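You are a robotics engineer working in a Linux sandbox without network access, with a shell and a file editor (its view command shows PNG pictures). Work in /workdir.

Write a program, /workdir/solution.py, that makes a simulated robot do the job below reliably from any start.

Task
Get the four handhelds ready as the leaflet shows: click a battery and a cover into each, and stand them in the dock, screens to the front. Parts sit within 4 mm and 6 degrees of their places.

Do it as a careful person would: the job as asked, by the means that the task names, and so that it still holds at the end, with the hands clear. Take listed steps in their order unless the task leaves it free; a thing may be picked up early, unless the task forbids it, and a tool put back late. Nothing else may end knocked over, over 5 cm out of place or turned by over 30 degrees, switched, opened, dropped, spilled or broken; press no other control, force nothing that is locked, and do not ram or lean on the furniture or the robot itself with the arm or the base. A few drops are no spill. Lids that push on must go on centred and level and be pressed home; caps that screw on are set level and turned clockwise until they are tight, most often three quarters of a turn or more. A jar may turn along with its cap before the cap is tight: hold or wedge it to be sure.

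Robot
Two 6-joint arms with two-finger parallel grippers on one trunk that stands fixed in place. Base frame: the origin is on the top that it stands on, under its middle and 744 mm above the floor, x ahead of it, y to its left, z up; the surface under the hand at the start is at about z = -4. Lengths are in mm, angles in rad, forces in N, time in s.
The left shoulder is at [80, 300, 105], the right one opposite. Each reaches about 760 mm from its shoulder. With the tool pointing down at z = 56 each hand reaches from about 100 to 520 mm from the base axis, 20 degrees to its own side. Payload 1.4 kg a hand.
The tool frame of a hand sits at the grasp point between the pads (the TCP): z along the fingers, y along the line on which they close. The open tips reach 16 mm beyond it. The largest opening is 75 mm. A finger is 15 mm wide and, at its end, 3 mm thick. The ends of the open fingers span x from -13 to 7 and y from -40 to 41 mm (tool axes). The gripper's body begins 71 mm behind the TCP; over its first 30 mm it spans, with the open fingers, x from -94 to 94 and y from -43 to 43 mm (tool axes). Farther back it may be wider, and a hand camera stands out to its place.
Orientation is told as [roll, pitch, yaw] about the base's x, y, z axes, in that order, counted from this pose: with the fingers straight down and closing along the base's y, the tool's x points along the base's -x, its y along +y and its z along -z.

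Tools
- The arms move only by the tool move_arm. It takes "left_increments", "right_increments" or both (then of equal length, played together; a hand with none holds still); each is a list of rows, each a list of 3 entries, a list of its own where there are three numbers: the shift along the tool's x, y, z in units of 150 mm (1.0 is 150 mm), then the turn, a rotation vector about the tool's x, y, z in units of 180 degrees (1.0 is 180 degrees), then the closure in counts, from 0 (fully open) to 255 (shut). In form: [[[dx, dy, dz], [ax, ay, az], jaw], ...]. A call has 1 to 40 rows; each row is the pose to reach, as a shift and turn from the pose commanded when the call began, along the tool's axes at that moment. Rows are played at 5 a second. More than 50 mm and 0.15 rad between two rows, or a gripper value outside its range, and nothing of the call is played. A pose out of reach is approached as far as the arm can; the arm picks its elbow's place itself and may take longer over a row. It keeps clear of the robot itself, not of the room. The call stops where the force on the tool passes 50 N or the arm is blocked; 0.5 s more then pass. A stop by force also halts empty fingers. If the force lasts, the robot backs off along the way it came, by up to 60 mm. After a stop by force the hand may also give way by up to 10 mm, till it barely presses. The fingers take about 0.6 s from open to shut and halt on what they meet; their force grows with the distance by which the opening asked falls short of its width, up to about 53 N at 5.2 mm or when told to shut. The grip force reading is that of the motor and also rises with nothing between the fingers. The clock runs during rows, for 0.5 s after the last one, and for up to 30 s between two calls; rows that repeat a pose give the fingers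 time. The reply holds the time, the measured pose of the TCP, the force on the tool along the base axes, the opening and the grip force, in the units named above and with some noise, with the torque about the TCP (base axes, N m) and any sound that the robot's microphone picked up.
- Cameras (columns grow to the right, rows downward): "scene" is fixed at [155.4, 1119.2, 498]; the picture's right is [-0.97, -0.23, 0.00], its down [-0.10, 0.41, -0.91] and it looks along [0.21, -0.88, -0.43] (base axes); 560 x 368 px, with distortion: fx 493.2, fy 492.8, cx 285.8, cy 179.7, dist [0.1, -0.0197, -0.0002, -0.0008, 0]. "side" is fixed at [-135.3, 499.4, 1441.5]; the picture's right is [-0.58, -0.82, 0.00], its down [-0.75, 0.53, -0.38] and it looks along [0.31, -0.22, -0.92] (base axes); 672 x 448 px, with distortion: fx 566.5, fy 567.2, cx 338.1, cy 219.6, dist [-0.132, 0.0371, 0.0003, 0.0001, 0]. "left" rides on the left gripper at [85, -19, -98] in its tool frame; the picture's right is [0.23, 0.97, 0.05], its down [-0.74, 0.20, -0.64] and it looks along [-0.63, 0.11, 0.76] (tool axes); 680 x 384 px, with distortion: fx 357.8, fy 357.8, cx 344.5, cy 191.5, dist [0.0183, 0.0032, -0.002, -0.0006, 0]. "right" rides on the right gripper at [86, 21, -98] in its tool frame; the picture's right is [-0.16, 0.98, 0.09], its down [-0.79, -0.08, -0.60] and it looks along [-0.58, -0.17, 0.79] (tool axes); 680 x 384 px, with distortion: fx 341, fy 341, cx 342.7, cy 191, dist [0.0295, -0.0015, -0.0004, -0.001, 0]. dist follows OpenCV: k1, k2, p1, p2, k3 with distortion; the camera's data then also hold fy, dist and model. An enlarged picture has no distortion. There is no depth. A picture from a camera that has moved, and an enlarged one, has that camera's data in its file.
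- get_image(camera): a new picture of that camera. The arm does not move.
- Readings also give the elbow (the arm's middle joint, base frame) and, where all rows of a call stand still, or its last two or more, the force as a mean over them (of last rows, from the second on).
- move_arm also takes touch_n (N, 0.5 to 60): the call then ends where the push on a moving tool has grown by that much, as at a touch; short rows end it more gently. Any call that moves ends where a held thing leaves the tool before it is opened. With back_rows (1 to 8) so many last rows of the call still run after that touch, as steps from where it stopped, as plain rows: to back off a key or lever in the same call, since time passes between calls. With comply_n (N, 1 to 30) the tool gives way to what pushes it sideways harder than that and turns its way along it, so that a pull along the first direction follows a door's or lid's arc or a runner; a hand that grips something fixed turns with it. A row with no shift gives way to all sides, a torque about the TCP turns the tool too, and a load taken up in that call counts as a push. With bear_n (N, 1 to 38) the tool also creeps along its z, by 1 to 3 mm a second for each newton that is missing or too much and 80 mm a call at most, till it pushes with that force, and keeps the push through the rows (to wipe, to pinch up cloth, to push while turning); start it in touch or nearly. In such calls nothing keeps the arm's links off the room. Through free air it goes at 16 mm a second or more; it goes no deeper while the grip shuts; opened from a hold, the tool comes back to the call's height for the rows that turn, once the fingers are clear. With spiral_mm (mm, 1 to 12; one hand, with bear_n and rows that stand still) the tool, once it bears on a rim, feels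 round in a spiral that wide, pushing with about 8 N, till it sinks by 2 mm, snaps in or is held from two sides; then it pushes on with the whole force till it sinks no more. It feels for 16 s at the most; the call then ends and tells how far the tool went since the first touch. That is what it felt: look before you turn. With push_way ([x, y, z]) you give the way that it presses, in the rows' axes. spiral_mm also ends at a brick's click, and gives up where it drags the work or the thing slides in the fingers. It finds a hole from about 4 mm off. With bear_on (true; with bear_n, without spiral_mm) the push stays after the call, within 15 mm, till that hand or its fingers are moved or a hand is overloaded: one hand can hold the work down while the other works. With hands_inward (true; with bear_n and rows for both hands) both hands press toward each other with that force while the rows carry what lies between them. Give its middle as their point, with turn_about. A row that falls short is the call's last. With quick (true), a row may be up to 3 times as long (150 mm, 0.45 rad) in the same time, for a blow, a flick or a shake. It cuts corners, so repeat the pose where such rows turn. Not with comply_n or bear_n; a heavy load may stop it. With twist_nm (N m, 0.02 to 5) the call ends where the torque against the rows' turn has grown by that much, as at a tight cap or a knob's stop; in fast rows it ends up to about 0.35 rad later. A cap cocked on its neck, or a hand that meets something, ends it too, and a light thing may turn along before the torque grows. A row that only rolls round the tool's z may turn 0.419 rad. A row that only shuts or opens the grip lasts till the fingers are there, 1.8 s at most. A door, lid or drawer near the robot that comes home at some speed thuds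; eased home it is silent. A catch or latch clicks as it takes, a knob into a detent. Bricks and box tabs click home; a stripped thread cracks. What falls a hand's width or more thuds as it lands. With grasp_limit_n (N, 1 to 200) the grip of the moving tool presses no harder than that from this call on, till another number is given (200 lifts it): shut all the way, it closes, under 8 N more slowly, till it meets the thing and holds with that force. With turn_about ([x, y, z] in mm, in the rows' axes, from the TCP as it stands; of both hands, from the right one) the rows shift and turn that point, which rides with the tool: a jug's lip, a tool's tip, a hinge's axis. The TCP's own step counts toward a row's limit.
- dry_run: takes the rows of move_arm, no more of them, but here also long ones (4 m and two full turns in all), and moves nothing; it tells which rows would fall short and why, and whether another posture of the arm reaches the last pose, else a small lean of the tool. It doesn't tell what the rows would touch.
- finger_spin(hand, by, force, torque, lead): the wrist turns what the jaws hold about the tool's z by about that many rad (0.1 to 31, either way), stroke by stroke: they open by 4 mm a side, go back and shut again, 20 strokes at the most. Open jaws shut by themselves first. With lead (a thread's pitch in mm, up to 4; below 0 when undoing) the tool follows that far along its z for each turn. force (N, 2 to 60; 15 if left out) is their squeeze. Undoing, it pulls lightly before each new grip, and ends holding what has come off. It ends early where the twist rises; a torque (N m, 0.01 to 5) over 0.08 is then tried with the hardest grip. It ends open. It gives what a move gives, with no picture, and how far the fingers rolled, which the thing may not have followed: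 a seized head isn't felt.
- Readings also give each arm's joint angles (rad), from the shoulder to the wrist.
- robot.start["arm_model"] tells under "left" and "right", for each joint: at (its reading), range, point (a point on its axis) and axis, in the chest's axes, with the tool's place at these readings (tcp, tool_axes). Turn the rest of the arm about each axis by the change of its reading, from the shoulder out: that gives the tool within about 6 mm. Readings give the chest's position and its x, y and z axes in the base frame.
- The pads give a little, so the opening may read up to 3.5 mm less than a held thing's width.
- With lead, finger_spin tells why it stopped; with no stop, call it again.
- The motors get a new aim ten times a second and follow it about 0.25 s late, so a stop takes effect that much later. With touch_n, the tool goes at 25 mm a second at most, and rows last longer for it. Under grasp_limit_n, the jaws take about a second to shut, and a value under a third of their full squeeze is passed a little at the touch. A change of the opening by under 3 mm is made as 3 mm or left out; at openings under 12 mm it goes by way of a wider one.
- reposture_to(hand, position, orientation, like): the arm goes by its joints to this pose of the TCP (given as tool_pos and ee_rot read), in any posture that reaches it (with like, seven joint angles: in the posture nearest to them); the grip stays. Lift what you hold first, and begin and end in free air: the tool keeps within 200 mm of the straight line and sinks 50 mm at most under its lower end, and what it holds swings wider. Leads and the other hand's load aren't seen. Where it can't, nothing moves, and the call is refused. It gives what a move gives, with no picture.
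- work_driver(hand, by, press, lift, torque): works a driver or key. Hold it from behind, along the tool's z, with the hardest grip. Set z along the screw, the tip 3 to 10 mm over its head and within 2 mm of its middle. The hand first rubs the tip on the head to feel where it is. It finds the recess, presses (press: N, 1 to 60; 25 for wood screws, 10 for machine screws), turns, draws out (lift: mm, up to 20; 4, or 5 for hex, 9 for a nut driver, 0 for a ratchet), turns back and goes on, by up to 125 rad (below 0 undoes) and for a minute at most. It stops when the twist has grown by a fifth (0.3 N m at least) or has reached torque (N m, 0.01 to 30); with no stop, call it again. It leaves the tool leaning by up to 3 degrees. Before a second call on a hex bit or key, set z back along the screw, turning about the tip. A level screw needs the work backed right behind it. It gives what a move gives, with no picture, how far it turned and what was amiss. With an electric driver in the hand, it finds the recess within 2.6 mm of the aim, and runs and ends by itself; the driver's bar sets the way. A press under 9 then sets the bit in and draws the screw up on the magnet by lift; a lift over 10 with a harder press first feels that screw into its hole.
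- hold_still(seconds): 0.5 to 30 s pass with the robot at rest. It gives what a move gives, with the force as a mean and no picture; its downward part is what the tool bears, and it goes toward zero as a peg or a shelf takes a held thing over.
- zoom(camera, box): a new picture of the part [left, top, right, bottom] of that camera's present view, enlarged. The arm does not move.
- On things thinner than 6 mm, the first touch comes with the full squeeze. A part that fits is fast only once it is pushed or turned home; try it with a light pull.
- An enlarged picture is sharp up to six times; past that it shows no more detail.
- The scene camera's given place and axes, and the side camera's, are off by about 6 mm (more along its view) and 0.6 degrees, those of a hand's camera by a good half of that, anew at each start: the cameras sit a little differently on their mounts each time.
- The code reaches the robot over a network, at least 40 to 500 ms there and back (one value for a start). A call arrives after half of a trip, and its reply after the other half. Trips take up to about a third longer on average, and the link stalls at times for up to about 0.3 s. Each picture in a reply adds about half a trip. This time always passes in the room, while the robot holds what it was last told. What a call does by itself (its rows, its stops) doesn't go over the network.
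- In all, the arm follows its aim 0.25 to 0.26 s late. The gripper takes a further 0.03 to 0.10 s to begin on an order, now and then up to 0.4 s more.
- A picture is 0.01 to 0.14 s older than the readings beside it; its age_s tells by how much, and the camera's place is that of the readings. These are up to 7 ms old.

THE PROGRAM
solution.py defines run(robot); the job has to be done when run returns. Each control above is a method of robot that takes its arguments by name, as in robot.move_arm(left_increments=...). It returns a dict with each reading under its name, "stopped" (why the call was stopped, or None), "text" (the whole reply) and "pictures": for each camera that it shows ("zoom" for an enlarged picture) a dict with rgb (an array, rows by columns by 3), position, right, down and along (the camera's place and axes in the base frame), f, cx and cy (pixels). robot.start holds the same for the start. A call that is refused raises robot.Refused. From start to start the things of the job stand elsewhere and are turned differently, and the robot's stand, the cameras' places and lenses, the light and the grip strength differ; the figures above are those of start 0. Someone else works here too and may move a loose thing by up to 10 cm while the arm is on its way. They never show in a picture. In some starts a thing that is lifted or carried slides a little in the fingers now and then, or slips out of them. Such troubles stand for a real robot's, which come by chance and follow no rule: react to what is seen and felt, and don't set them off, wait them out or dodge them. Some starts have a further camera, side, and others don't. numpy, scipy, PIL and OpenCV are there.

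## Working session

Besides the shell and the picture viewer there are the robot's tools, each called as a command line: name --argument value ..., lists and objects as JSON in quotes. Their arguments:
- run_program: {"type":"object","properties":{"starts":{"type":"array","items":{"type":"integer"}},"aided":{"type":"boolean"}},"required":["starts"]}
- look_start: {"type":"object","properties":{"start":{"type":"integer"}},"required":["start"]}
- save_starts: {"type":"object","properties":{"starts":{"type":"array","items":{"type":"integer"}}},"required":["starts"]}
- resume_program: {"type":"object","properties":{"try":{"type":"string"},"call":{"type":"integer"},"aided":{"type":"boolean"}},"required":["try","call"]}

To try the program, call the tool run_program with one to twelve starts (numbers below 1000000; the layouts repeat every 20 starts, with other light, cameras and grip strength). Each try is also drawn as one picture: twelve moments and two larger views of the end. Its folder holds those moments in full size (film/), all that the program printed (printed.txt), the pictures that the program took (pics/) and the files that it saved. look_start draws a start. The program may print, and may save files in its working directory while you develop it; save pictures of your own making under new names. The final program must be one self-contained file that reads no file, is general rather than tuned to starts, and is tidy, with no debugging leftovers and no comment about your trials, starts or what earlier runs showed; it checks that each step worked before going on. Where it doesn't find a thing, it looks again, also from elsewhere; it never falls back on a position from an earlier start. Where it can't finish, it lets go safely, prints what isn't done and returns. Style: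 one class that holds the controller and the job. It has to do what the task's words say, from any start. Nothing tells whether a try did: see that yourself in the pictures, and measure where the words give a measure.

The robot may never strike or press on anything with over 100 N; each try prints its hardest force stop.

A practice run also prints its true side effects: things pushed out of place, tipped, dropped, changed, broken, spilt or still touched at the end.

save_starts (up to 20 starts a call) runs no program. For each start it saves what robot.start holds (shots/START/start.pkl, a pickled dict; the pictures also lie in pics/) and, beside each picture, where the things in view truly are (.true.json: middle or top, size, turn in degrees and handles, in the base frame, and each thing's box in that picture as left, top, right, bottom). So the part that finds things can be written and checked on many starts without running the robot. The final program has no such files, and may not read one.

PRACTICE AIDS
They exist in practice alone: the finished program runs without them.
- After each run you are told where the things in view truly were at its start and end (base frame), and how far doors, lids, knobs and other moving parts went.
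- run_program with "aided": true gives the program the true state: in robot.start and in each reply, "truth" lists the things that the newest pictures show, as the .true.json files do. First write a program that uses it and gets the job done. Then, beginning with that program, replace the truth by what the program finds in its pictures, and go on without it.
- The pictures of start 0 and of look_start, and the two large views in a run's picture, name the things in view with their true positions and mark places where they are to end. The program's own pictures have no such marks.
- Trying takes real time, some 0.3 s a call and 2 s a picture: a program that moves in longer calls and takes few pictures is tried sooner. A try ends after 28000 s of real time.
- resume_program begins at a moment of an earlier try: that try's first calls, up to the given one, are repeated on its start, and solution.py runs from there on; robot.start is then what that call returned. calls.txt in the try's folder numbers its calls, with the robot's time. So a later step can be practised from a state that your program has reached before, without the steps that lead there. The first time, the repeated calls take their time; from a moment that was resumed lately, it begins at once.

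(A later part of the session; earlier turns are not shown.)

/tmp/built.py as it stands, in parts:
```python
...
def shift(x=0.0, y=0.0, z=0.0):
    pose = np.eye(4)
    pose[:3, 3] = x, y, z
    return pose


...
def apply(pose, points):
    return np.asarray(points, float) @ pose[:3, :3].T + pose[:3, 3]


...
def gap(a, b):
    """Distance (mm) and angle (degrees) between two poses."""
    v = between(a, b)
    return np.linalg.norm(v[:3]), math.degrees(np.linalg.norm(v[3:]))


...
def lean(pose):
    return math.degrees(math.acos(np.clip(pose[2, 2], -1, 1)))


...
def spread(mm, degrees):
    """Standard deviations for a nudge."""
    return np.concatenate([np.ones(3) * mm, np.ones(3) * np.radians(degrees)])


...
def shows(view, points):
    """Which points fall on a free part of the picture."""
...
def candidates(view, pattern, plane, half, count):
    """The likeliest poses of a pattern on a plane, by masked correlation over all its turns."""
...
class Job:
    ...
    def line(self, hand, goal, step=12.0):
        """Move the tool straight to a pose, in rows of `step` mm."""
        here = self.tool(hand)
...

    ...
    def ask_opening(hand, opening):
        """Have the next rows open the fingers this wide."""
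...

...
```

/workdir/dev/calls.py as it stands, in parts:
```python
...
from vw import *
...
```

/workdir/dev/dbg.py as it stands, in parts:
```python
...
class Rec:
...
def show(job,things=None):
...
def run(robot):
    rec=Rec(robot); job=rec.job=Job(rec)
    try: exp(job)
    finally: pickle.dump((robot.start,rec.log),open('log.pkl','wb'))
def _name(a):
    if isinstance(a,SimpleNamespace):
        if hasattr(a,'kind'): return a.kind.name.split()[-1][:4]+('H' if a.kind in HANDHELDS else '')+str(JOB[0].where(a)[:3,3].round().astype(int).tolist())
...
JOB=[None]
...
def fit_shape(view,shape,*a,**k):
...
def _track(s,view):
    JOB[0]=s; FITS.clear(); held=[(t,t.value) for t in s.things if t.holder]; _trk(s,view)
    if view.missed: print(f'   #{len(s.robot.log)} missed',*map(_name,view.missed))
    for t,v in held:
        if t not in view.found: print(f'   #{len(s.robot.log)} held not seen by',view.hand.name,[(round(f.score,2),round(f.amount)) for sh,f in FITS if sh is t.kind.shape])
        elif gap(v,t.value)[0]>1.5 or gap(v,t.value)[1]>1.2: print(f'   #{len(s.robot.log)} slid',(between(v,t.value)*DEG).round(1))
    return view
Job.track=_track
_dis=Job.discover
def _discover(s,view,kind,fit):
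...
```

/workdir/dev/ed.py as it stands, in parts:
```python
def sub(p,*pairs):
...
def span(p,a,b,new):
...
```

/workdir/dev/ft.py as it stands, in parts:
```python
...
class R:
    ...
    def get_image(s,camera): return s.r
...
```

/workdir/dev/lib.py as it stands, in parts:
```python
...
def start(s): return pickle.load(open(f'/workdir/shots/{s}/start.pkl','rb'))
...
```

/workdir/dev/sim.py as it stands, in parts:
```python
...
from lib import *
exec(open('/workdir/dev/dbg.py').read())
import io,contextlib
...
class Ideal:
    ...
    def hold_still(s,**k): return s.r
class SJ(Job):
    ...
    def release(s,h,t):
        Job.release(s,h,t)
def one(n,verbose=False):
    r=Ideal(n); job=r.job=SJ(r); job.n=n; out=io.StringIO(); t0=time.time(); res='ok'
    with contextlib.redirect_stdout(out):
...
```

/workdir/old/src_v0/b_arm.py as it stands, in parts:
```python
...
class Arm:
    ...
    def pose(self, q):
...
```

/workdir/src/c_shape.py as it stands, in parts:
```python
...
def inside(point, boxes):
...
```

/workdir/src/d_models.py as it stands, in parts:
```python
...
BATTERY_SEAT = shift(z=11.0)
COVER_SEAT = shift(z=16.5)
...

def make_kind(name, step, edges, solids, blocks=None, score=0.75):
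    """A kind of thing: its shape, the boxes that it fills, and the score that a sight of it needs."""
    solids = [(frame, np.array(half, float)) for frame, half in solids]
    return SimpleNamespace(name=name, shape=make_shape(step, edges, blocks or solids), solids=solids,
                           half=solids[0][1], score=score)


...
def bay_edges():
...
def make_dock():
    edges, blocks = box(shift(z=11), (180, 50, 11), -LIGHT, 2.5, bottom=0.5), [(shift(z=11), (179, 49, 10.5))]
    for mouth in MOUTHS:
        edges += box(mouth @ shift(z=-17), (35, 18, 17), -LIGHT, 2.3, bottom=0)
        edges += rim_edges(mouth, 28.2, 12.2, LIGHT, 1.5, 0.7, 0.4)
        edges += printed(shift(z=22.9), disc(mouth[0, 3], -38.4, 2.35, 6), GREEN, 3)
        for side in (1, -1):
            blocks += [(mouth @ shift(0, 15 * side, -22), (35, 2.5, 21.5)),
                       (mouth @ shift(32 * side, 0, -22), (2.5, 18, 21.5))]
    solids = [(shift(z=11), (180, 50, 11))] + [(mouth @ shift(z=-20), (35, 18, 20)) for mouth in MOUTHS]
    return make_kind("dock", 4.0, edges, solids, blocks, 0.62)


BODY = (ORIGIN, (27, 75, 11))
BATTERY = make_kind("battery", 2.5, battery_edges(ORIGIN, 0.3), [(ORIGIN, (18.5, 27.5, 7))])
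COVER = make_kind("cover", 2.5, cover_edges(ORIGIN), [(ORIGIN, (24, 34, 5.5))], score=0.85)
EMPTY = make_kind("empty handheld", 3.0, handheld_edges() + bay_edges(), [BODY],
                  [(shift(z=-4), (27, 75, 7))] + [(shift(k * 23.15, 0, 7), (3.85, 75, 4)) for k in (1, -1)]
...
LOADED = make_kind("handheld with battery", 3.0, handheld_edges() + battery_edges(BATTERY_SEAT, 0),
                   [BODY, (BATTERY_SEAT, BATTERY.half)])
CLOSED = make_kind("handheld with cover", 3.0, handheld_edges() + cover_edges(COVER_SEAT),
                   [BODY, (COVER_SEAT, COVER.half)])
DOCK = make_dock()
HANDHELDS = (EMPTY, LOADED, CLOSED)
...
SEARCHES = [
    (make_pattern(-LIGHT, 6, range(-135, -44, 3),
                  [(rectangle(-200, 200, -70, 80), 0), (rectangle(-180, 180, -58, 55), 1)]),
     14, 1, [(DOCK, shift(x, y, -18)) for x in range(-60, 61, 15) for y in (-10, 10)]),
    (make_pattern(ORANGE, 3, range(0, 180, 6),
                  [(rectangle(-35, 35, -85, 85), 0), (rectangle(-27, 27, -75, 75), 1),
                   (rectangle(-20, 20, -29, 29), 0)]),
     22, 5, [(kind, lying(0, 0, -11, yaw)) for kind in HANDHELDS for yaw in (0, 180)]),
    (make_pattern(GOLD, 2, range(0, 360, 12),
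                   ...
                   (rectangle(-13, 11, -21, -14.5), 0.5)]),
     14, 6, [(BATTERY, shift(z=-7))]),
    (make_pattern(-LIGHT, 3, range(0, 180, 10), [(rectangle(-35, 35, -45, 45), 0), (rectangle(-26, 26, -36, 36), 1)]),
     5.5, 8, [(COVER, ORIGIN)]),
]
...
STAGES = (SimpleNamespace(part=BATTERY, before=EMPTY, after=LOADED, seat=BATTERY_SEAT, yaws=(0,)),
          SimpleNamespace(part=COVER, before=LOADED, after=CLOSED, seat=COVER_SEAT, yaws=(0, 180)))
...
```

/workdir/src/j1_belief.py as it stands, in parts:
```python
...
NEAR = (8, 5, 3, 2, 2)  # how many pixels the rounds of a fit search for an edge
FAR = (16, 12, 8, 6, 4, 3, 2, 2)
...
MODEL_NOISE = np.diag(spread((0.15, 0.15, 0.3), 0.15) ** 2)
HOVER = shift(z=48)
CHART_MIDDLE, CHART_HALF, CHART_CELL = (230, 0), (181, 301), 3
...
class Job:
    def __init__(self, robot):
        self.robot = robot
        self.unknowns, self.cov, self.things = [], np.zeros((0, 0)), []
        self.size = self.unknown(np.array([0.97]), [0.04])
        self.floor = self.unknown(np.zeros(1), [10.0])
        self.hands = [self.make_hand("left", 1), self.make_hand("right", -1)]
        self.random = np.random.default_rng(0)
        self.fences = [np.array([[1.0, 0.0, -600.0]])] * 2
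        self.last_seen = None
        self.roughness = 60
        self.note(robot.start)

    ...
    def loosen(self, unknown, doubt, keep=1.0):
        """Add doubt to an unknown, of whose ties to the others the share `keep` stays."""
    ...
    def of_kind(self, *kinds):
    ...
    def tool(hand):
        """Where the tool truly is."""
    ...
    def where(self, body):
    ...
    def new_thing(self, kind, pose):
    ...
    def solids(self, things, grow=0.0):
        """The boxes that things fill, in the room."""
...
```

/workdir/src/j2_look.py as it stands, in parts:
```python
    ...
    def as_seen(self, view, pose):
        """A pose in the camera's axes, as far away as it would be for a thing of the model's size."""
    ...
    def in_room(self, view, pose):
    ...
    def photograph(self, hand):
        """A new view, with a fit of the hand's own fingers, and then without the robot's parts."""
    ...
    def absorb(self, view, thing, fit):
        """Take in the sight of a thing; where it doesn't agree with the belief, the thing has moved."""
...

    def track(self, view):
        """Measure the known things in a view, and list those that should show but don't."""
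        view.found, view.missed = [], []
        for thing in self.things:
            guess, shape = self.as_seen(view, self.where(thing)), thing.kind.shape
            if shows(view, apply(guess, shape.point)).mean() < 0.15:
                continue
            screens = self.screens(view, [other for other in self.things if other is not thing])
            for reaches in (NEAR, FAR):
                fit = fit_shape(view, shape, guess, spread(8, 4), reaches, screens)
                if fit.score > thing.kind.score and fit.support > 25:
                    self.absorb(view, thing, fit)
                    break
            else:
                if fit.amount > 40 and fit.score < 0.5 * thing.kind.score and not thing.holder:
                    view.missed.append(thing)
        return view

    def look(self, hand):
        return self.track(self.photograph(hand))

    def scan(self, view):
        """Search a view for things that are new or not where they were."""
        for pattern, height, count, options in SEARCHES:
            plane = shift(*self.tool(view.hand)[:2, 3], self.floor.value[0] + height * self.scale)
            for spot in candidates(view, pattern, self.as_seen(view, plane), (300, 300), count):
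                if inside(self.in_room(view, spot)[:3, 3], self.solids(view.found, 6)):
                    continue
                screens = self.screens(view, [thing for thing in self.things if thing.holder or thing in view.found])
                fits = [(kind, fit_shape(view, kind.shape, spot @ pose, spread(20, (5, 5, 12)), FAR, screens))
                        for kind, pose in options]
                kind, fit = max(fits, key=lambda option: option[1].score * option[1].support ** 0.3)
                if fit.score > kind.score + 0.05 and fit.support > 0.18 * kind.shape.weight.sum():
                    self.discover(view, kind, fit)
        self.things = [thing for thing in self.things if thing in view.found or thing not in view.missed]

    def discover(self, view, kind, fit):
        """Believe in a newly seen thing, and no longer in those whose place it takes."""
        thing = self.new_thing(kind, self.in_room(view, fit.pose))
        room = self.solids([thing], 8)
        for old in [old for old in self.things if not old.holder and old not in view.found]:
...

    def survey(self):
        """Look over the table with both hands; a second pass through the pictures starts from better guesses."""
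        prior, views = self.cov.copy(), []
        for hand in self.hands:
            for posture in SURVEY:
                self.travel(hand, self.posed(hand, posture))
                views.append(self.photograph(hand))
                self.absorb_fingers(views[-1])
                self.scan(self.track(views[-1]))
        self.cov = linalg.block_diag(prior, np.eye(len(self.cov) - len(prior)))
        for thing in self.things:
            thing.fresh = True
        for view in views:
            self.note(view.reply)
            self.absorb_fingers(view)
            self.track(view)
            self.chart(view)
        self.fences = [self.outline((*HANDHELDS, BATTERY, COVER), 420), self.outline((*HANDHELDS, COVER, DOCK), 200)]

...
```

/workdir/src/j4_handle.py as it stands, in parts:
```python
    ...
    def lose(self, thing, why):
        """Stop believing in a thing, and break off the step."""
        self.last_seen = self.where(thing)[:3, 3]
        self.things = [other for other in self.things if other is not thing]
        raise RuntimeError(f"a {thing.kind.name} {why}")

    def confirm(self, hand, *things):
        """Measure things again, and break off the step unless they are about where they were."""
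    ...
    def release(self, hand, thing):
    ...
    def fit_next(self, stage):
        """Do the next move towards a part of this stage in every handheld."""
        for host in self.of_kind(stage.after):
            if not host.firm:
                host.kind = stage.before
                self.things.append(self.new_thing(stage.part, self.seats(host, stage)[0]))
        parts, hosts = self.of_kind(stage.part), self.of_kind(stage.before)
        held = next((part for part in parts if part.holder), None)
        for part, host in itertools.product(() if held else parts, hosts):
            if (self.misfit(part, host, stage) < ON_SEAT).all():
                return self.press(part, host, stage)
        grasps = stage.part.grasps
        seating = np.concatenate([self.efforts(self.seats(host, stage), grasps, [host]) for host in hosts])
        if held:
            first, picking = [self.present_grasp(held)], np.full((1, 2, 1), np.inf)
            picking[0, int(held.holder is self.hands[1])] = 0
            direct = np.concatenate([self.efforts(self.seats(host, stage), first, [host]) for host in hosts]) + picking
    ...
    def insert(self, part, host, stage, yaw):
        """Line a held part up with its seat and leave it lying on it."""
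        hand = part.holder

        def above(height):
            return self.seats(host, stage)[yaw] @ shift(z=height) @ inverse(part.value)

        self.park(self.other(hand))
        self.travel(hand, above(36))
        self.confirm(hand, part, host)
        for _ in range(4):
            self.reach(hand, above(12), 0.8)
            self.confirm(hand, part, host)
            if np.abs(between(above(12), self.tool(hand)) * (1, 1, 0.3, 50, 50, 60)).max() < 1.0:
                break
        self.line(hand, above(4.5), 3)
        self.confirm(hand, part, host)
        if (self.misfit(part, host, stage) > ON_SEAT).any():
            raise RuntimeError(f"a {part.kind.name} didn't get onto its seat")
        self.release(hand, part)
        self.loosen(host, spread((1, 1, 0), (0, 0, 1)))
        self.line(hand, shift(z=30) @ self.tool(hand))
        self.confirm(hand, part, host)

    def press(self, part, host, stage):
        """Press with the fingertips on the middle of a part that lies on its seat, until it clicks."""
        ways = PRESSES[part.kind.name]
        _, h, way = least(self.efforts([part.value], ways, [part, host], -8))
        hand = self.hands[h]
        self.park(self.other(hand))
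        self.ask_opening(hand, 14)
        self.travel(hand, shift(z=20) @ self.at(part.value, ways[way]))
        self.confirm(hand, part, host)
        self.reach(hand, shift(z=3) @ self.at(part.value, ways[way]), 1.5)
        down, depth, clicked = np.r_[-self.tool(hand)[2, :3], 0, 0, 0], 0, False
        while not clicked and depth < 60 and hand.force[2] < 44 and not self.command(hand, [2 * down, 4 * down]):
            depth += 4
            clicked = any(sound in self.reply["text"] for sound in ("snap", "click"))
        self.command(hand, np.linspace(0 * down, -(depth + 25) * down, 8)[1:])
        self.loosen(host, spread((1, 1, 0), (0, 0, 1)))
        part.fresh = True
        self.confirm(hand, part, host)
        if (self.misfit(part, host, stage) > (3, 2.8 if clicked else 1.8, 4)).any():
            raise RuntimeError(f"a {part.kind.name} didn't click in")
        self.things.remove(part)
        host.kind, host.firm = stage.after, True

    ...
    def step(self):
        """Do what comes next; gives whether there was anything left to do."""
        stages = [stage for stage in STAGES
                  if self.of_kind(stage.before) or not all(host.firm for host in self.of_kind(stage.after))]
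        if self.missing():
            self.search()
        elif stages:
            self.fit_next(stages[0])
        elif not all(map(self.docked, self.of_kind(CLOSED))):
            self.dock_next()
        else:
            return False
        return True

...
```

```bash
cd /workdir/dev && python - <<'E'
from ed import *
sub('src/d_models.py',('blocks=None, score=0.75):','blocks=None, scores=(0.7, 0.8)):'),
('and the score that a sight of it needs."""','and the scores to see it again and to see it anew."""'),
('half=solids[0][1], score=score)','half=solids[0][1], scores=scores)'),('solids, blocks, 0.62)','solids, blocks, (0.6, 0.67))'),('score=0.85)','scores=(0.72, 0.86))'))
span('src/j2_look.py','    def track(self','    def survey','''    def track(self, view):
        """Measure the known things in a view, from the top down, and list those that should show but don't."""
        view.found, view.missed = [], []
        for thing in sorted(self.things, key=lambda thing: -self.where(thing)[2, 3]):
            guess, shape = self.as_seen(view, self.where(thing)), thing.kind.shape
            if shows(view, apply(guess, shape.point)).mean() < 0.15:
                continue
            screens = self.screens(view, [other for other in self.things if other is not thing])
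            for reaches in (NEAR, FAR):
                fit = fit_shape(view, shape, guess, spread(8, 4), reaches, screens)
                if fit.support > thing.kind.scores[0] * fit.amount + 5:
                    self.absorb(view, thing, fit)
                    break
            else:
                if fit.amount > 40 and fit.score < 0.4 and not thing.holder:
                    view.missed.append(thing)
        return view

    def look(self, hand):
        return self.track(self.photograph(hand))

    def scan(self, view):
        """Search a view for things that are new or not where they were."""
        sought = [DOCK, *(stage.part for stage in self.stages)]
        sought += [self.stages[0].before, self.stages[0].after] if self.stages else [CLOSED]
        for pattern, heights, count, options in SEARCHES:
            options = [(kind, pose) for kind, pose in options if kind in sought]
            for height in heights if options else ():
                plane = shift(*self.tool(view.hand)[:2, 3], self.floor.value[0] + height * self.scale)
                for spot in candidates(view, pattern, self.as_seen(view, plane), (300, 300), count):
                    self.examine(view, [(kind, spot @ pose) for kind, pose in options])
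        for thing in view.missed:
            if thing not in view.found:
                self.forget(thing)

    def examine(self, view, guesses):
        """Believe in the best of some guesses if it is good, and no longer in the things whose place it takes."""
        def known(pose):
            return inside(self.in_room(view, pose)[:3, 3], self.solids(view.found, 2))

        screens = self.screens(view, [thing for thing in self.things if thing.holder or thing in view.found])
        fits = [(kind, fit_shape(view, kind.shape, guess, spread(20, (6, 6, 12)), FAR, screens)) for kind, guess in guesses]
        kind, fit = max(fits, key=lambda option: option[1].score * option[1].support ** 0.3)
        if fit.score < kind.scores[1] or fit.support < max(25, 0.15 * kind.shape.weight.sum()) or known(fit.pose):
            return
        thing = self.new_thing(kind, self.in_room(view, fit.pose))
        room = self.solids([thing], 4)
        for old in self.things:
            if not old.holder and (old.kind is DOCK if kind is DOCK else inside(old.value[:3, 3], room)):
                self.forget(old)
                if old.kind is kind and gap(old.value, thing.value)[1] < 20:
                    thing = old
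        self.things.append(thing)
        self.absorb(view, thing, fit)

    def forget(self, thing):
        self.things = [other for other in self.things if other is not thing]

''')
sub('src/j2_look.py',('''        def known(pose):
            return inside(self.in_room(view, pose)[:3, 3], self.solids(view.found, 2))

''',''),('''        if fit.score < kind.scores[1] or fit.support < max(25, 0.15 * kind.shape.weight.sum()) or known(fit.pose):
            return
        thing = self.new_thing(kind, self.in_room(view, fit.pose))
''','''        pose = self.in_room(view, fit.pose)
        if fit.score < kind.scores[1] or fit.support < kind.support or inside(pose[:3, 3], self.solids(view.found, 2)):
            return
        thing = self.new_thing(kind, pose)
'''),('''            if thing not in view.found:
                self.forget(thing)
''','''            if thing not in view.found:
                self.forget(thing)
                self.last_seen = thing.value[:3, 3]
'''))
sub('src/d_models.py',('blocks=None, scores=(0.7, 0.8)):','support, scores=(0.7, 0.8), blocks=None):'),('half=solids[0][1], scores=scores)','half=solids[0][1], support=support, scores=scores)'),
('"""A kind of thing: its shape, the boxes that it fills, and the scores to see it again and to see it anew."""','"""A kind of thing: its shape, the boxes that it fills, the support that a first sight of it needs,\n    and the scores that a later and a first sight need."""'),
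('solids, blocks, (0.6, 0.67))','solids, 90, (0.6, 0.67), blocks)'),('(18.5, 27.5, 7))])','(18.5, 27.5, 7))], 45)'),('scores=(0.72, 0.86))','28, (0.72, 0.86))'),
('bay_edges(), [BODY],','bay_edges(), [BODY], 55,'),('(BATTERY_SEAT, BATTERY.half)])','(BATTERY_SEAT, BATTERY.half)], 55)'),('(COVER_SEAT, COVER.half)])','(COVER_SEAT, COVER.half)], 55)'),
('     14, 1, [','     (14,), 1, ['),('     22, 5, [','     (22,), 5, ['),('     14, 6, [','     (14, 38), 6, ['),('     5.5, 8, [','     (5.5, 30), 8, ['))
sub('src/j1_belief.py',('        self.last_seen = None\n','        self.stages, self.last_seen = list(STAGES), None\n'))
sub('src/j4_handle.py',('        self.things = [other for other in self.things if other is not thing]\n','        self.forget(thing)\n'),
('''        self.loosen(host, spread((1, 1, 0), (0, 0, 1)))
        self.line(hand, shift(z=30)''','''        self.loosen(host, JOSTLE)
        self.line(hand, shift(z=30)'''),
('''ways[way]))
        self.confirm(hand, part, host)''','''ways[way]))
        self.confirm(hand, part)'''),
('''-(depth + 25) * down, 8)[1:])
        self.loosen(host, spread((1, 1, 0), (0, 0, 1)))
''','''-(depth + 5) * down, 5)[1:])
        self.ask_opening(hand, 70)
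        self.line(hand, shift(z=25) @ self.tool(hand), 7)
        self.loosen(host, JOSTLE)
'''),('        self.things.remove(part)\n','        self.forget(part)\n'),
('''        stages = [stage for stage in STAGES
                  if self.of_kind(stage.before) or not all(host.firm for host in self.of_kind(stage.after))]
''',''),('''        elif stages:
            self.fit_next(stages[0])''','''        elif self.stages:
            self.fit_next(self.stages[0])'''),
('''        held = next((part for part in parts if part.holder), None)
        for part, host in''','''        if not hosts:
            return self.stages.remove(stage)
        held = next((part for part in parts if part.holder), None)
        for part, host in'''))
sub('src/j1_belief.py',('HOVER = shift','JOSTLE = spread((3, 3, 0), (0, 0, 2))  # by how much a handheld may slide when it is worked on\nHOVER = shift'))
span('dev/dbg.py','_dis=Job.discover',None,'''_dis=Job.examine
def _examine(s,view,g):
    JOB[0]=s; k=len(view.found); FITS.clear(); _dis(s,view,g)
    if len(s.fences[0])>1 and len(view.found)>k: t=view.found[-1]; print(f'   #{len(s.robot.log)} discover',_name(t),'lean %.0f score %.2f'%(lean(t.value),max(f.score for _,f in FITS)))
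Job.examine=_examine
''')
sub('dev/dbg.py',('''    rec=Rec(robot); job''','''    rec=Rec(robot)
    if 'RESUME' in globals():
        print('resume start keys',[k for k in robot.start if not k.startswith(('left','right'))],list(robot.start.get('pictures',{})))
        rec.start=dict(robot.start); rec.start.update(robot.hold_still(seconds=0.5)); rec.start['pictures']={c:robot.get_image(camera=c)['pictures'][c] for c in ('left','right')}
    job'''),('pickle.dump((robot.start,','pickle.dump((rec.start,'),('(round(f.score,2),round(f.amount))','(float(round(f.score,2)),round(f.amount))'))
sub('dev/sim.py',('''        Job.release(s,h,t)
''','''        Job.release(s,h,t)
        if t.kind is not CLOSED and t.value[2,3]>s.floor.value[0]+15: t.value=shift(z=-4.5)@t.value
'''))
E
cat > e6.py <<'E'
RESUME=1
def exp(s):
    s.stages=s.stages[RESUME:]
    _sv=s.survey
    def sv():
        _sv(); show(s)
    s.survey=sv
    try: s.run()
    finally: show(s)
E
export OMP_NUM_THREADS=1 OPENBLAS_NUM_THREADS=1; python -c "
from lib import *
for k in (DOCK,BATTERY,COVER,*HANDHELDS): print(k.name,.18*k.shape.weight.sum(),k.support)"; python sim.py 12; cd ..; ./mk.sh dev/e6.py; cd dev; (python sim.py $(seq 0 19) > /tmp/sim.txt 2>&1 &)
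```

```text
dock 149.21999999999997 90
battery 44.694 45
cover 24.336000000000002 28
empty handheld 57.78 55
handheld with battery 71.478 55
handheld with cover 57.744 55
#2 t5 PICK L batt[324, 305, 7] g(-90,0,y5)
#7 t14 INSERT batt[324, 305, 55] handH[242, 72, 12]  0
#12 t22 PRESS batt[242, 72, 22] handH[242, 72, 12] 
#17 t31 PICK L batt[249, 391, 10] g(90,0,y-5)
#22 t40 INSERT batt[249, 391, 58] handH[242, -22, 12]  0
#27 t50 PRESS batt[242, -22, 22] handH[242, -22, 12] 
#33 t63 PICK L batt[264, 298, 7] g(90,0,y-5)
#39 t74 INSERT batt[264, 298, 55] handH[241, -117, 12]  0
#44 t85 PRESS batt[241, -117, 22] handH[241, -117, 12] 
#50 t100 PICK L batt[345, 375, 7] g(180,10,y0)
#56 t111 INSERT batt[345, 375, 55] handH[242, 168, 12]  0
#61 t122 PRESS batt[242, 168, 22] handH[242, 168, 12] 
#66 t129 PICK R cove[325, -235, 7] g(-90,0,y5)
#72 t142 INSERT cove[325, -235, 55] battH[241, -117, 12]  0
#77 t150 PRESS cove[241, -117, 28] battH[241, -117, 12] 
#82 t157 PICK R cove[313, -325, 7] g(-90,0,y5)
#87 t165 INSERT cove[313, -325, 55] battH[242, -22, 12]  1
#92 t173 PRESS cove[242, -22, 28] battH[242, -22, 12] 
#97 t180 PICK R cove[223, -241, 7] g(-90,0,y5)
#102 t189 INSERT cove[223, -241, 55] battH[242, 72, 12]  1
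#107 t198 PRESS cove[242, 72, 28] battH[242, 72, 12] 
#113 t214 PICK R cove[230, -315, 7] g(0,20,y0)
#119 t228 INSERT cove[230, -315, 55] battH[242, 168, 12]  0
#124 t239 PRESS cove[242, 168, 28] battH[242, 168, 12] 
#130 t255 PICK R coveH[241, -117, 12] g(-90,0,y5)
#136 t268 HAND_OVER coveH[241, -117, 60]  
#144 t287 STAND coveH[358, 13, 213] 0
#151 t303 PICK L coveH[242, 72, 12] g(-90,0,y5)
#157 t315 HAND_OVER coveH[242, 72, 60]  
#165 t336 STAND coveH[369, 92, 192] 3
#172 t354 PICK R coveH[242, -22, 12] g(90,0,y-5)
#178 t365 HAND_OVER coveH[242, -22, 60]  
#186 t389 STAND coveH[357, -36, 262] 1
#193 t407 PICK L coveH[242, 168, 12] g(-90,0,y5)
#199 t420 HAND_OVER coveH[242, 168, 60]  
#207 t439 STAND coveH[349, 108, 147] 2

12 ok docked 4 calls 216 t 462 cpu 4 relays 0 0 other 0 overs 4 setbacks 0 leaf 15 1
```

resume_program --try "014_start3" --call 472 --aided true

```text
start 3: the program crashed; ended at 1776 s after 317 calls; force stops 2, the hardest at 60 N; side effects: none; picture: runs/015_start3/film.png
truly, at the start (base frame, mm): charging dock middle [457.0, 53.0, 22.0], turned -89.0 degrees; handheld middle [273.0, 197.0, 6.0], turned -99.0 degrees; handheld middle [271.0, 121.0, 6.0], turned 80.0 degrees; handheld middle [273.0, 28.0, 6.0], turned 85.0 degrees; handheld middle [266.0, -49.0, 6.0], turned 91.0 degrees; battery middle [233.0, 393.0, 2.0], turned 104.0 degrees; battery cover middle [251.0, -210.0, 1.0], turned 74.0 degrees; battery middle [234.0, 321.0, 2.0], turned 96.0 degrees; battery cover middle [257.0, -299.0, 1.0], turned 53.0 degrees; battery middle [339.0, 380.0, 2.0], turned 61.0 degrees; battery cover middle [340.0, -215.0, 1.0], turned 90.0 degrees; battery middle [321.0, 310.0, 2.0], turned 96.0 degrees;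 battery cover middle [365.0, -294.0, 1.0], turned -150.0 degrees; cover tray middle [299.0, -254.0, -4.0], turned -85.0 degrees; battery tray middle [282.0, 353.0, -4.0], turned -95.0 degrees; leaflet middle [529.0, 472.0, 127.0], turned -85.0 degrees
truly, at the end (base frame, mm): charging dock middle [457.0, 53.0, 22.0], turned -89.0 degrees; handheld middle [273.0, 199.0, 6.0], turned -99.0 degrees; handheld middle [298.0, 292.0, 11.0], turned -136.0 degrees; handheld middle [273.0, 27.0, 6.0], turned 85.0 degrees; handheld middle [463.0, 178.0, 90.0], turned 91.0 degrees; battery middle [474.0, 178.0, 88.0], turned 91.0 degrees; battery cover middle [298.0, 294.0, 27.0], turned -136.0 degrees; battery middle [273.0, 199.0, 17.0], turned -99.0 degrees; battery cover middle [273.0, 27.0, 22.0], turned 85.0 degrees; battery middle [273.0, 27.0, 17.0], turned 85.0 degrees; battery cover middle [273.0, 199.0, 22.0], turned -100.0 degrees; battery middle [298.0, 293.0, 22.0], turned -136.0 degrees; battery cover middle [479.0, 178.0, 87.0], turned -88.0 degrees; battery tray middle [283.0, 354.0, -4.0], turned -95.0 degrees; handheld tray middle [264.0, 73.0, -4.0], turned -89.0 degrees; green plug middle [83.0, 607.0, -4.0], turned -114.0 degrees
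ight [(1.0, 100)]
   #271 held not seen by right [(1.0, 84)]
   #274 slid [ -0.1  -1.2 -11.4  -4.   -0.2  -0. ]
   #279 held not seen by right [(0.88, 75), (1.0, 88)]
   #281 held not seen by right [(0.84, 29), (0.84, 29)]
   #292 slid [-0.1  0.3 -3.5 -0.9  0.1 -0.1]
Setback: a handheld with cover slipped out of the fingers.
#303 t1738 SEARCH
   #305 discover coveH[302, 285, 13] lean 4 score 0.94
   #314 missed dock[459, 43, -6]
    handheld with cover [274.4  19.    8.6] 84.8 0.4
    handheld with cover [275.8 191.5   8.7] -99.3 0.3
    handheld with cover [302.1 285.1  13.2] -136.0 3.8
Traceback (most recent call last):
  File "solution.py", line 1494, in run
    try: exp(job)
         ~~~^^^^^
  File "solution.py", line 1549, in exp
    try: s.run()
         ~~~~~^^
  File "solution.py", line 1459, in run
    if not self.step():
           ~~~~~~~~~^^
  File "solution.py", line 1445, in step
    self.search()
    ~~~~~~~~~~~^^
  File "solution.py", line 1508, in g
    JOB[0]=s; print(f'#{len(s.robot.log)} t{s.reply["clock"]:.0f}',n.upper(),*[_name(x) for x in a]); return f(s,*a,**k)
                                                                                                             ~^^^^^^^^^^
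  File "solution.py", line 1418, in search
    post = self.viewpoint(hand, [spot], 1.0, 330)
  File "solution.py", line 1351, in viewpoint
    screens = self.solids(thing for thing in self.of_kind(CLOSED) if self.docked(thing))
  File "solution.py", line 762, in solids
    for thing in things for frame, half in thing.kind.solids]
                 ^^^^^^
  File "solution.py", line 1351, in <genexpr>
    screens = self.solids(thing for thing in self.of_kind(CLOSED) if self.docked(thing))
                                                                     ~~~~~~~~~~~^^^^^^^
  File "solution.py", line 1265, in docked
    return not thing.holder and any(np.less(gap(thing.value, pocket), (4, 5)).all() for pocket in self.pockets())
                                                                                                  ~~~~~~~~~~~~^^
  File "solution.py", line 1262, in pockets
    return [self.on(self.of_kind(DOCK)[0].value, mouth @ STANDING) for mouth in MOUTHS]
                    ~~~~~~~~~~~~~~~~~~^^^
IndexError: list index out of range
```

```bash
cd /workdir/dev; grep -v '^    [a-z]' ../runs/015_start3/printed.txt | cut -c1-150 | head -130 | grep -v '^  File\|^    '; cat /tmp/sim.txt
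```

```text
resume start keys ['stopped', 'text', 'clock', 'chest position', 'chest axes', 'stops so far', 'truth', 'pictures', 'arm_model'] []
   #4 missed battH[267, 110, 6]
   #36 missed coveH[266, 31, 17]
   misfit [0. 0. 0.]
#36 t1202 PRESS cove[266, -52, 26] battH[266, -52, 10] 
   #42 r F [ 2.8  2.2 12.8] z 47.8 op 15.0
   #43 r F [ 2.9  1.6 21.2] z 47.0 op 15.0
   #44 r F [ 1.2 -1.3 24.4] z 45.7 op 15.0
   #45 r F [ 3.3  0.3 28.5] z 43.3 op 15.0
   #46 r F [ 4.   0.4 33.2] z 41.5 op 15.0
   #47 r F [ 6.1  0.7 42.1] z 40.9 op 15.0
   #48 r F [ 0.9 -0.8 16.8] z 47.6 op 15.0 stopped in row 2 (right hand): the force on the tool passed its limit at 60 N (the readings are from after 
   misfit [ 0.26 -0.48  0.72]
   misfit [7.19 7.68 0.2 ]
#51 t1223 PICK L cove[274, 21, 27] g(-90,0,y5)
#59 t1238 INSERT cove[274, 19, 72] battH[272, 115, 10]  0
   misfit [0.68 5.48 0.24]
   misfit [0.31 0.5  0.37]
#70 t1248 PRESS cove[271, 115, 27] battH[271, 115, 10] 
   #75 l F [ 0.3 -3.  14.2] z 49.4 op 15.2
   #76 l F [-0.7 -3.6 17.7] z 47.7 op 15.2 heard: snap
   misfit [ 0.68 -1.11  0.67]
#79 t1260 PICK R cove[253, -307, 5] g(-90,0,y5)
#88 t1274 INSERT cove[253, -308, 53] battH[272, 20, 11]  0
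   misfit [1.02 5.64 0.56]
   misfit [0.34 1.09 0.46]
#99 t1286 PRESS cove[271, 20, 28] battH[271, 20, 10] 
   #104 l F [ 2.7 -3.   8.2] z 50.0 op 13.6
   #105 l F [ 3.8 -1.8 14.9] z 49.5 op 13.6
   #106 l F [ 5.1 -0.5 20.7] z 48.1 op 13.6
   #107 l F [ 3.5  0.2 24.1] z 45.9 op 13.6 heard: snap
   misfit [ 0.3  -0.42  0.42]
#110 t1304 PICK R cove[337, -224, 5] g(-90,0,y5)
#119 t1319 LAY_DOWN R cove[337, -225, 52] [118, -60, 2, 120]
   #121 slid [-0.  -0.  -3.2 -3.3  0.1 -0.2]
#126 t1329 PICK L cove[116, -60, 2] g(90,0,y-5)
#134 t1345 INSERT cove[116, -62, 47] battH[271, 191, 10]  0
   misfit [1.02 5.43 0.25]
   misfit [0.15 0.72 1.31]
#144 t1358 PRESS cove[272, 191, 26] battH[272, 191, 10] 
Setback: a cover is no longer at its place.
#146 t1362 SEARCH
   #148 missed battH[273, 191, 9]
   #148 discover coveH[273, 191, 9] lean 0 score 0.95
   misfit [0. 0. 0.]
#148 t1367 PRESS cove[273, 191, 25] battH[273, 191, 9] 
   #152 l F [-0.8 -1.3  9.2] z 47.9 op 15.4
   #153 l F [ 0.8 -3.8 19.6] z 47.0 op 15.4
   #154 l F [-1.5 -5.2 24.9] z 44.9 op 15.4 heard: snap
   misfit [ 0.82 -0.52  1.18]
#157 t1381 PICK R coveH[263, -53, 9] g(-90,0,y5)
#166 t1397 HAND_OVER coveH[265, -52, 52]  
   #170 held not seen by left []
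   #172 held not seen by left []
   #178 held not seen by left []
#179 t1419 STAND coveH[365, -87, 181] 0
   #181 held not seen by left [(0.0, 0), (0.0, 0)]
#199 t1444 PICK L coveH[465, 168, 95] g(90,-35,y48)
Setback: a handheld with cover is no longer at its place.
#202 t1450 SEARCH
   #253 discover coveH[255, -1, 32] lean 8 score 0.81
#253 t1609 PICK L coveH[272, 115, 8] g(-90,0,y5)
   #256 missed coveH[255, -1, 32]
#262 t1624 SEARCH
   #265 held not seen by right [(1.0, 100)]
   #271 held not seen by right [(1.0, 84)]
   #274 slid [ -0.1  -1.2 -11.4  -4.   -0.2  -0. ]
   #279 held not seen by right [(0.88, 75), (1.0, 88)]
   #281 held not seen by right [(0.84, 29), (0.84, 29)]
   #292 slid [-0.1  0.3 -3.5 -0.9  0.1 -0.1]
Setback: a handheld with cover slipped out of the fingers.
#303 t1738 SEARCH
   #305 discover coveH[302, 285, 13] lean 4 score 0.94
   #314 missed dock[459, 43, -6]
Traceback (most recent call last):
IndexError: list index out of range
0 ok docked 4 calls 224 t 466 cpu 5 relays 0 1 other 0 overs 4 setbacks 0 leaf 999 
1 ok docked 1 calls 173 t 342 cpu 5 relays 0 1 other 0 overs 8 setbacks 6 leaf 999 
2 ok docked 4 calls 224 t 471 cpu 4 relays 0 1 other 0 overs 4 setbacks 0 leaf 999 
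3 ok docked 4 calls 224 t 468 cpu 5 relays 0 1 other 0 overs 4 setbacks 0 leaf 38 55
4 ok docked 4 calls 214 t 438 cpu 4 relays 0 0 other 0 overs 4 setbacks 0 leaf 97 52
5 ok docked 4 calls 224 t 454 cpu 5 relays 0 1 other 0 overs 4 setbacks 0 leaf 999 
6 ok docked 4 calls 215 t 445 cpu 4 relays 0 0 other 0 overs 4 setbacks 0 leaf 999 
7 ok docked 4 calls 214 t 439 cpu 4 relays 0 0 other 0 overs 4 setbacks 0 leaf 64 148
8 ok docked 4 calls 226 t 483 cpu 5 relays 0 1 other 0 overs 4 setbacks 0 leaf 999 
9 ok docked 4 calls 223 t 467 cpu 5 relays 0 1 other 0 overs 4 setbacks 0 leaf 999 
10 ok docked 4 calls 224 t 475 cpu 4 relays 0 1 other 0 overs 4 setbacks 0 leaf 999 
11 ok docked 4 calls 213 t 451 cpu 3 relays 0 0 other 0 overs 4 setbacks 0 leaf 73 167
12 ok docked 4 calls 216 t 462 cpu 4 relays 0 0 other 0 overs 4 setbacks 0 leaf 15 1
13 ok docked 4 calls 210 t 449 cpu 4 relays 0 0 other 0 overs 4 setbacks 0 leaf 999 
14 ok docked 4 calls 214 t 438 cpu 4 relays 0 0 other 0 overs 4 setbacks 0 leaf 64 147
15 ok docked 4 calls 214 t 454 cpu 4 relays 0 0 other 0 overs 4 setbacks 0 leaf 3 1
16 ok docked 4 calls 224 t 472 cpu 5 relays 0 1 other 0 overs 4 setbacks 0 leaf 999 
17 ok docked 4 calls 214 t 443 cpu 5 relays 0 0 other 0 overs 4 setbacks 0 leaf 32 1
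18 ok docked 4 calls 224 t 478 cpu 6 relays 0 1 other 0 overs 4 setbacks 0 leaf 999 
19 ok docked 4 calls 214 t 451 cpu 4 relays 0 0 other 0 overs 4 setbacks 0 leaf 29 55
```

```bash
cd /workdir/dev && export OMP_NUM_THREADS=1 OPENBLAS_NUM_THREADS=1 && python calls.py 015 163 201 | cut -c1-170; python vw.py 015 168 170 172 177 178 181
```

```text
163 img right [263.1 -53.7  41.9] [('battery cover', [265.0, -45.0, 22.0], -90.0), ('battery', [265.0, -45.0, 17.0], 91.0)]
164 r 2 [ 0.4  1.4 22.4] [-0.2 -0.2 -0.3] 27 -> [267.2, -45.3, 18.2] F [-1.6, -1.5, 0.8] op 67.2  
165 r 2 [0. 0. 0.] [0. 0. 0.] 255 -> [267.0, -45.4, 18.2] F [-0.3, 0.9, 2.9] op 52.6  
166 r 5 [ -1.2  -1.5 -47.9] [0. 0. 0.] 255 -> [269.1, -45.5, 61.7] F [-0.5, 1.0, -4.4] op 52.6  
167 r 15 [-102.7  -41.7 -133.5] [-71.9   2.7  43.3] 255 -> [370.8, -86.5, 191.6] F [3.6, 0.5, -2.2] op 52.6  
168 img right [363.  -99.3 197.9] [('battery cover', [363.0, -93.0, 196.0], -166.0), ('battery', [365.0, -88.0, 194.0], 15.0)]
169 l 24 [ -50.4 -401.2  -76.8] [  25.  -111.   110.2] 0 -> [355.6, -11.3, 198.6] F [0.7, 0.6, 1.7] op 75.0  
170 img left [349.5 -14.  194.9] [('handheld', [369.0, -79.0, 190.0], 15.0), ('battery', [365.0, -88.0, 194.0], 15.0)]
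171 l 2 [-15.6  -1.7  16.8] [ 0.2 -0.7  0.3] 0 -> [347.2, -32.4, 204.1] F [-1.9, 0.7, 0.4] op 75.0  
172 img left [341.  -34.9 200.3] [('handheld', [369.0, -79.0, 190.0], 15.0), ('battery', [365.0, -88.0, 194.0], 15.0)]
173 l 3 [-19.1   0.9  19.4] [ 0.   0.4 -0.2] 0 -> [338.3, -55.7, 214.6] F [-0.7, 1.9, -1.6] op 75.0  
174 l 2 [0. 0. 0.] [0. 0. 0.] 255 -> [338.6, -55.6, 213.4] F [0.1, 0.8, 0.3] op 52.4  
175 r 2 [0. 0. 0.] [0. 0. 0.] 0 -> [369.9, -86.0, 193.9] F [-0.2, 0.4, -2.2] op 74.8  
176 r 5 [ -2.2  -2.5 -49.4] [ 0.4 -0.  -0. ] 0 -> [353.9, -128.7, 213.2] F [-0.3, 1.2, -2.2] op 74.6  
177 img right [ 345.8 -140.1  220.4] [('battery cover', [361.0, -92.0, 184.0], -169.0), ('battery', [363.0, -87.0, 182.0], 12.0)]
178 img left [331.  -57.1 199.7] [('handheld', [367.0, -78.0, 178.0], 12.0), ('battery', [363.0, -87.0, 182.0], 12.0)]
179 r 13 [ -25.3 -178.3 -211.1] [ 70.3 -13.6 -25.1] 0 -> [203.3, -345.2, 128.8] F [0.5, 0.6, -0.9] op 74.6  
180 l 20 [ 189.6   88.2 -176.3] [-35.1  80.6 -81.4] 255 -> [476.7, 177.9, 202.8] F [-5.0, 1.4, 0.5] op 52.4  
181 img left [471.9 167.4 206.2] [('handheld', [469.0, 175.0, 154.0], 91.0), ('battery', [480.0, 175.0, 152.0], 91.0)]
182 r 17 [-38.9 452.6 -24.4] [-47.3  33.4  19.1] 0 -> [388.8, 67.8, 137.4] F [-2.7, -0.8, 0.6] op 74.6  
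183 img right [386.   55.6 142.5] [('charging dock', [457.0, 53.0, 22.0], -89.0), ('handheld', [469.0, 175.0, 154.0], 91.0)]
184 l 5 [14.7  0.1 21.3] [-1.5  0.3 -0. ] 255 -> [476.6, 178.6, 175.5] F [0.5, 0.1, -0.2] op 52.4  
185 l 1 [-1.1  0.4 -1. ] [-0.3 -0.3  0.2] 255 -> [477.8, 178.7, 175.7] F [-3.2, 0.8, 0.6] op 52.4  
186 l 1 [-0.   0.3 -1.5] [0.2 0.1 0.2] 255 -> [477.4, 179.4, 176.1] F [3.6, -1.8, -0.4] op 52.4  
187 img right [385.2  56.5 142.6] [('charging dock', [457.0, 53.0, 22.0], -89.0), ('handheld', [470.0, 179.0, 126.0], 92.0)]
188 l 1 [-0.7 -1.1 -0.9] [0.3 0.1 0.1] 255 -> [477.1, 178.8, 176.4] F [1.2, -0.9, 0.8] op 52.4  
189 img right [385.8  56.5 142.3] [('charging dock', [457.0, 53.0, 22.0], -89.0), ('handheld', [470.0, 179.0, 126.0], 92.0)]
190 l 4 [13.5 -2.2 13.5] [ 0.3  0.2 -0. ] 255 -> [474.2, 177.5, 159.7] F [-1.6, 0.4, -0.3] op 52.4  
191 l 1 [1.8 0.3 1.7] [-0.2 -0.3 -0.1] 255 -> [473.1, 177.8, 156.3] F [2.1, -1.3, -0.8] op 52.4  
192 l 1 [-1.   0.3 -0.5] [ 0.  -0.  -0.2] 255 -> [473.5, 178.1, 156.5] F [0.8, -0.7, -1.1] op 52.4  
193 img right [386.2  56.6 142.3] [('charging dock', [457.0, 53.0, 22.0], -89.0), ('handheld', [466.0, 177.0, 106.0], 92.0)]
194 l 4 [16.5 -1.4 16.2] [-0.1 -0.   0.1] 255 -> [469.9, 177.9, 138.9] F [0.9, -0.7, 6.4] op 52.6  
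195 img right [386.4  56.7 142.3] [('charging dock', [457.0, 53.0, 22.0], -89.0), ('handheld', [463.0, 178.0, 90.0], 92.0)]
196 l 2 [0. 0. 0.] [0. 0. 0.] 28 -> [473.5, 177.0, 138.7] F [2.8, -0.1, 1.3] op 66.4  
197 l 5 [ -0.7   1.3 -55. ] [ 0. -0.  0.] 28 -> [443.1, 175.8, 182.4] F [0.2, 0.6, -1.6] op 66.4  
198 img right [386.5  56.8 142.4] [('charging dock', [457.0, 53.0, 22.0], -89.0), ('handheld', [463.0, 178.0, 90.0], 91.0)]
199 img left [440.2 166.5 185. ] [('handheld', [463.0, 178.0, 90.0], 91.0), ('battery', [474.0, 178.0, 88.0], 91.0)]
200 r 17 [  -7.8 -323.6 -318.2] [ 46.7 -33.2 -18.6] 0 -> [204.2, -346.4, 127.9] F [1.2, 0.6, 0.5] op 74.6  
201 l 3 [-24.5   2.5  10. ] [-1.3 -9.4  0.6] 27 -> [467.2, 178.7, 189.5] F [-0.3, 1.1, -0.4] op 66.4  
```

View /workdir/dev/m1.png

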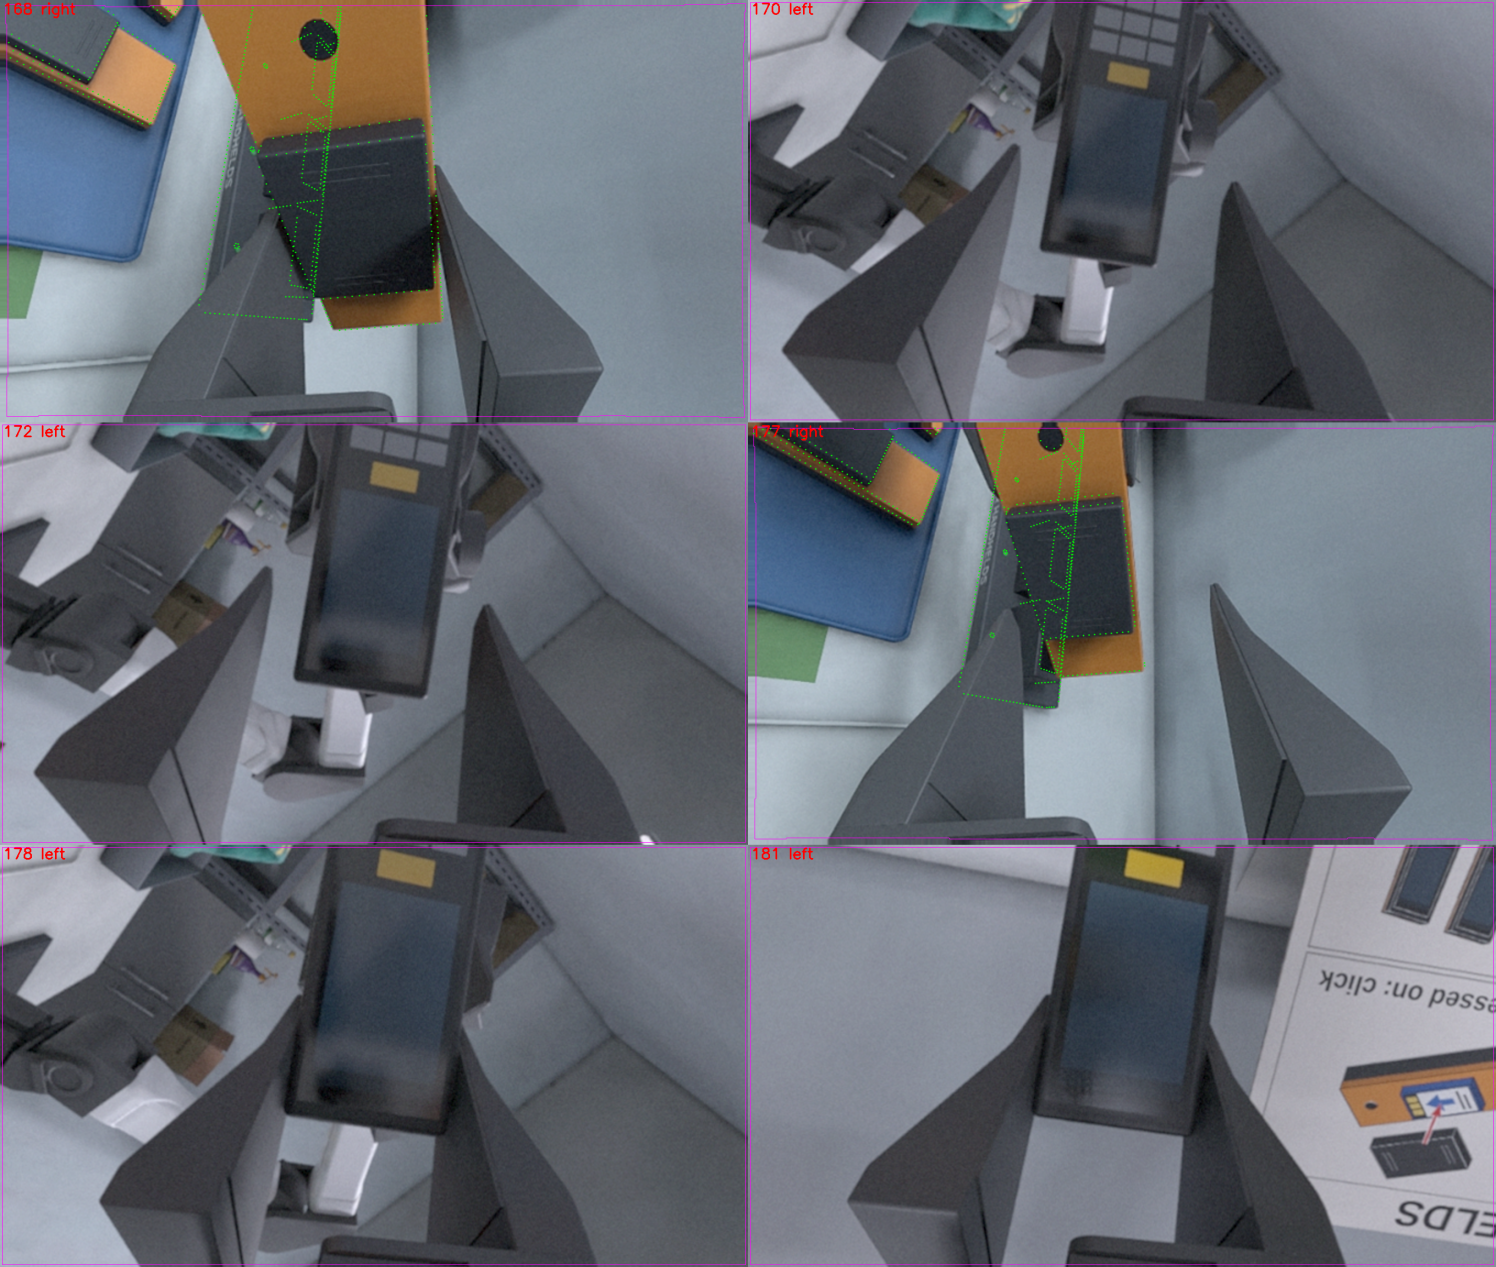

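```bash
cd /workdir/dev && export OMP_NUM_THREADS=1 OPENBLAS_NUM_THREADS=1 && python vw.py 015 183 189 198 199
```

```text
(no output)
```

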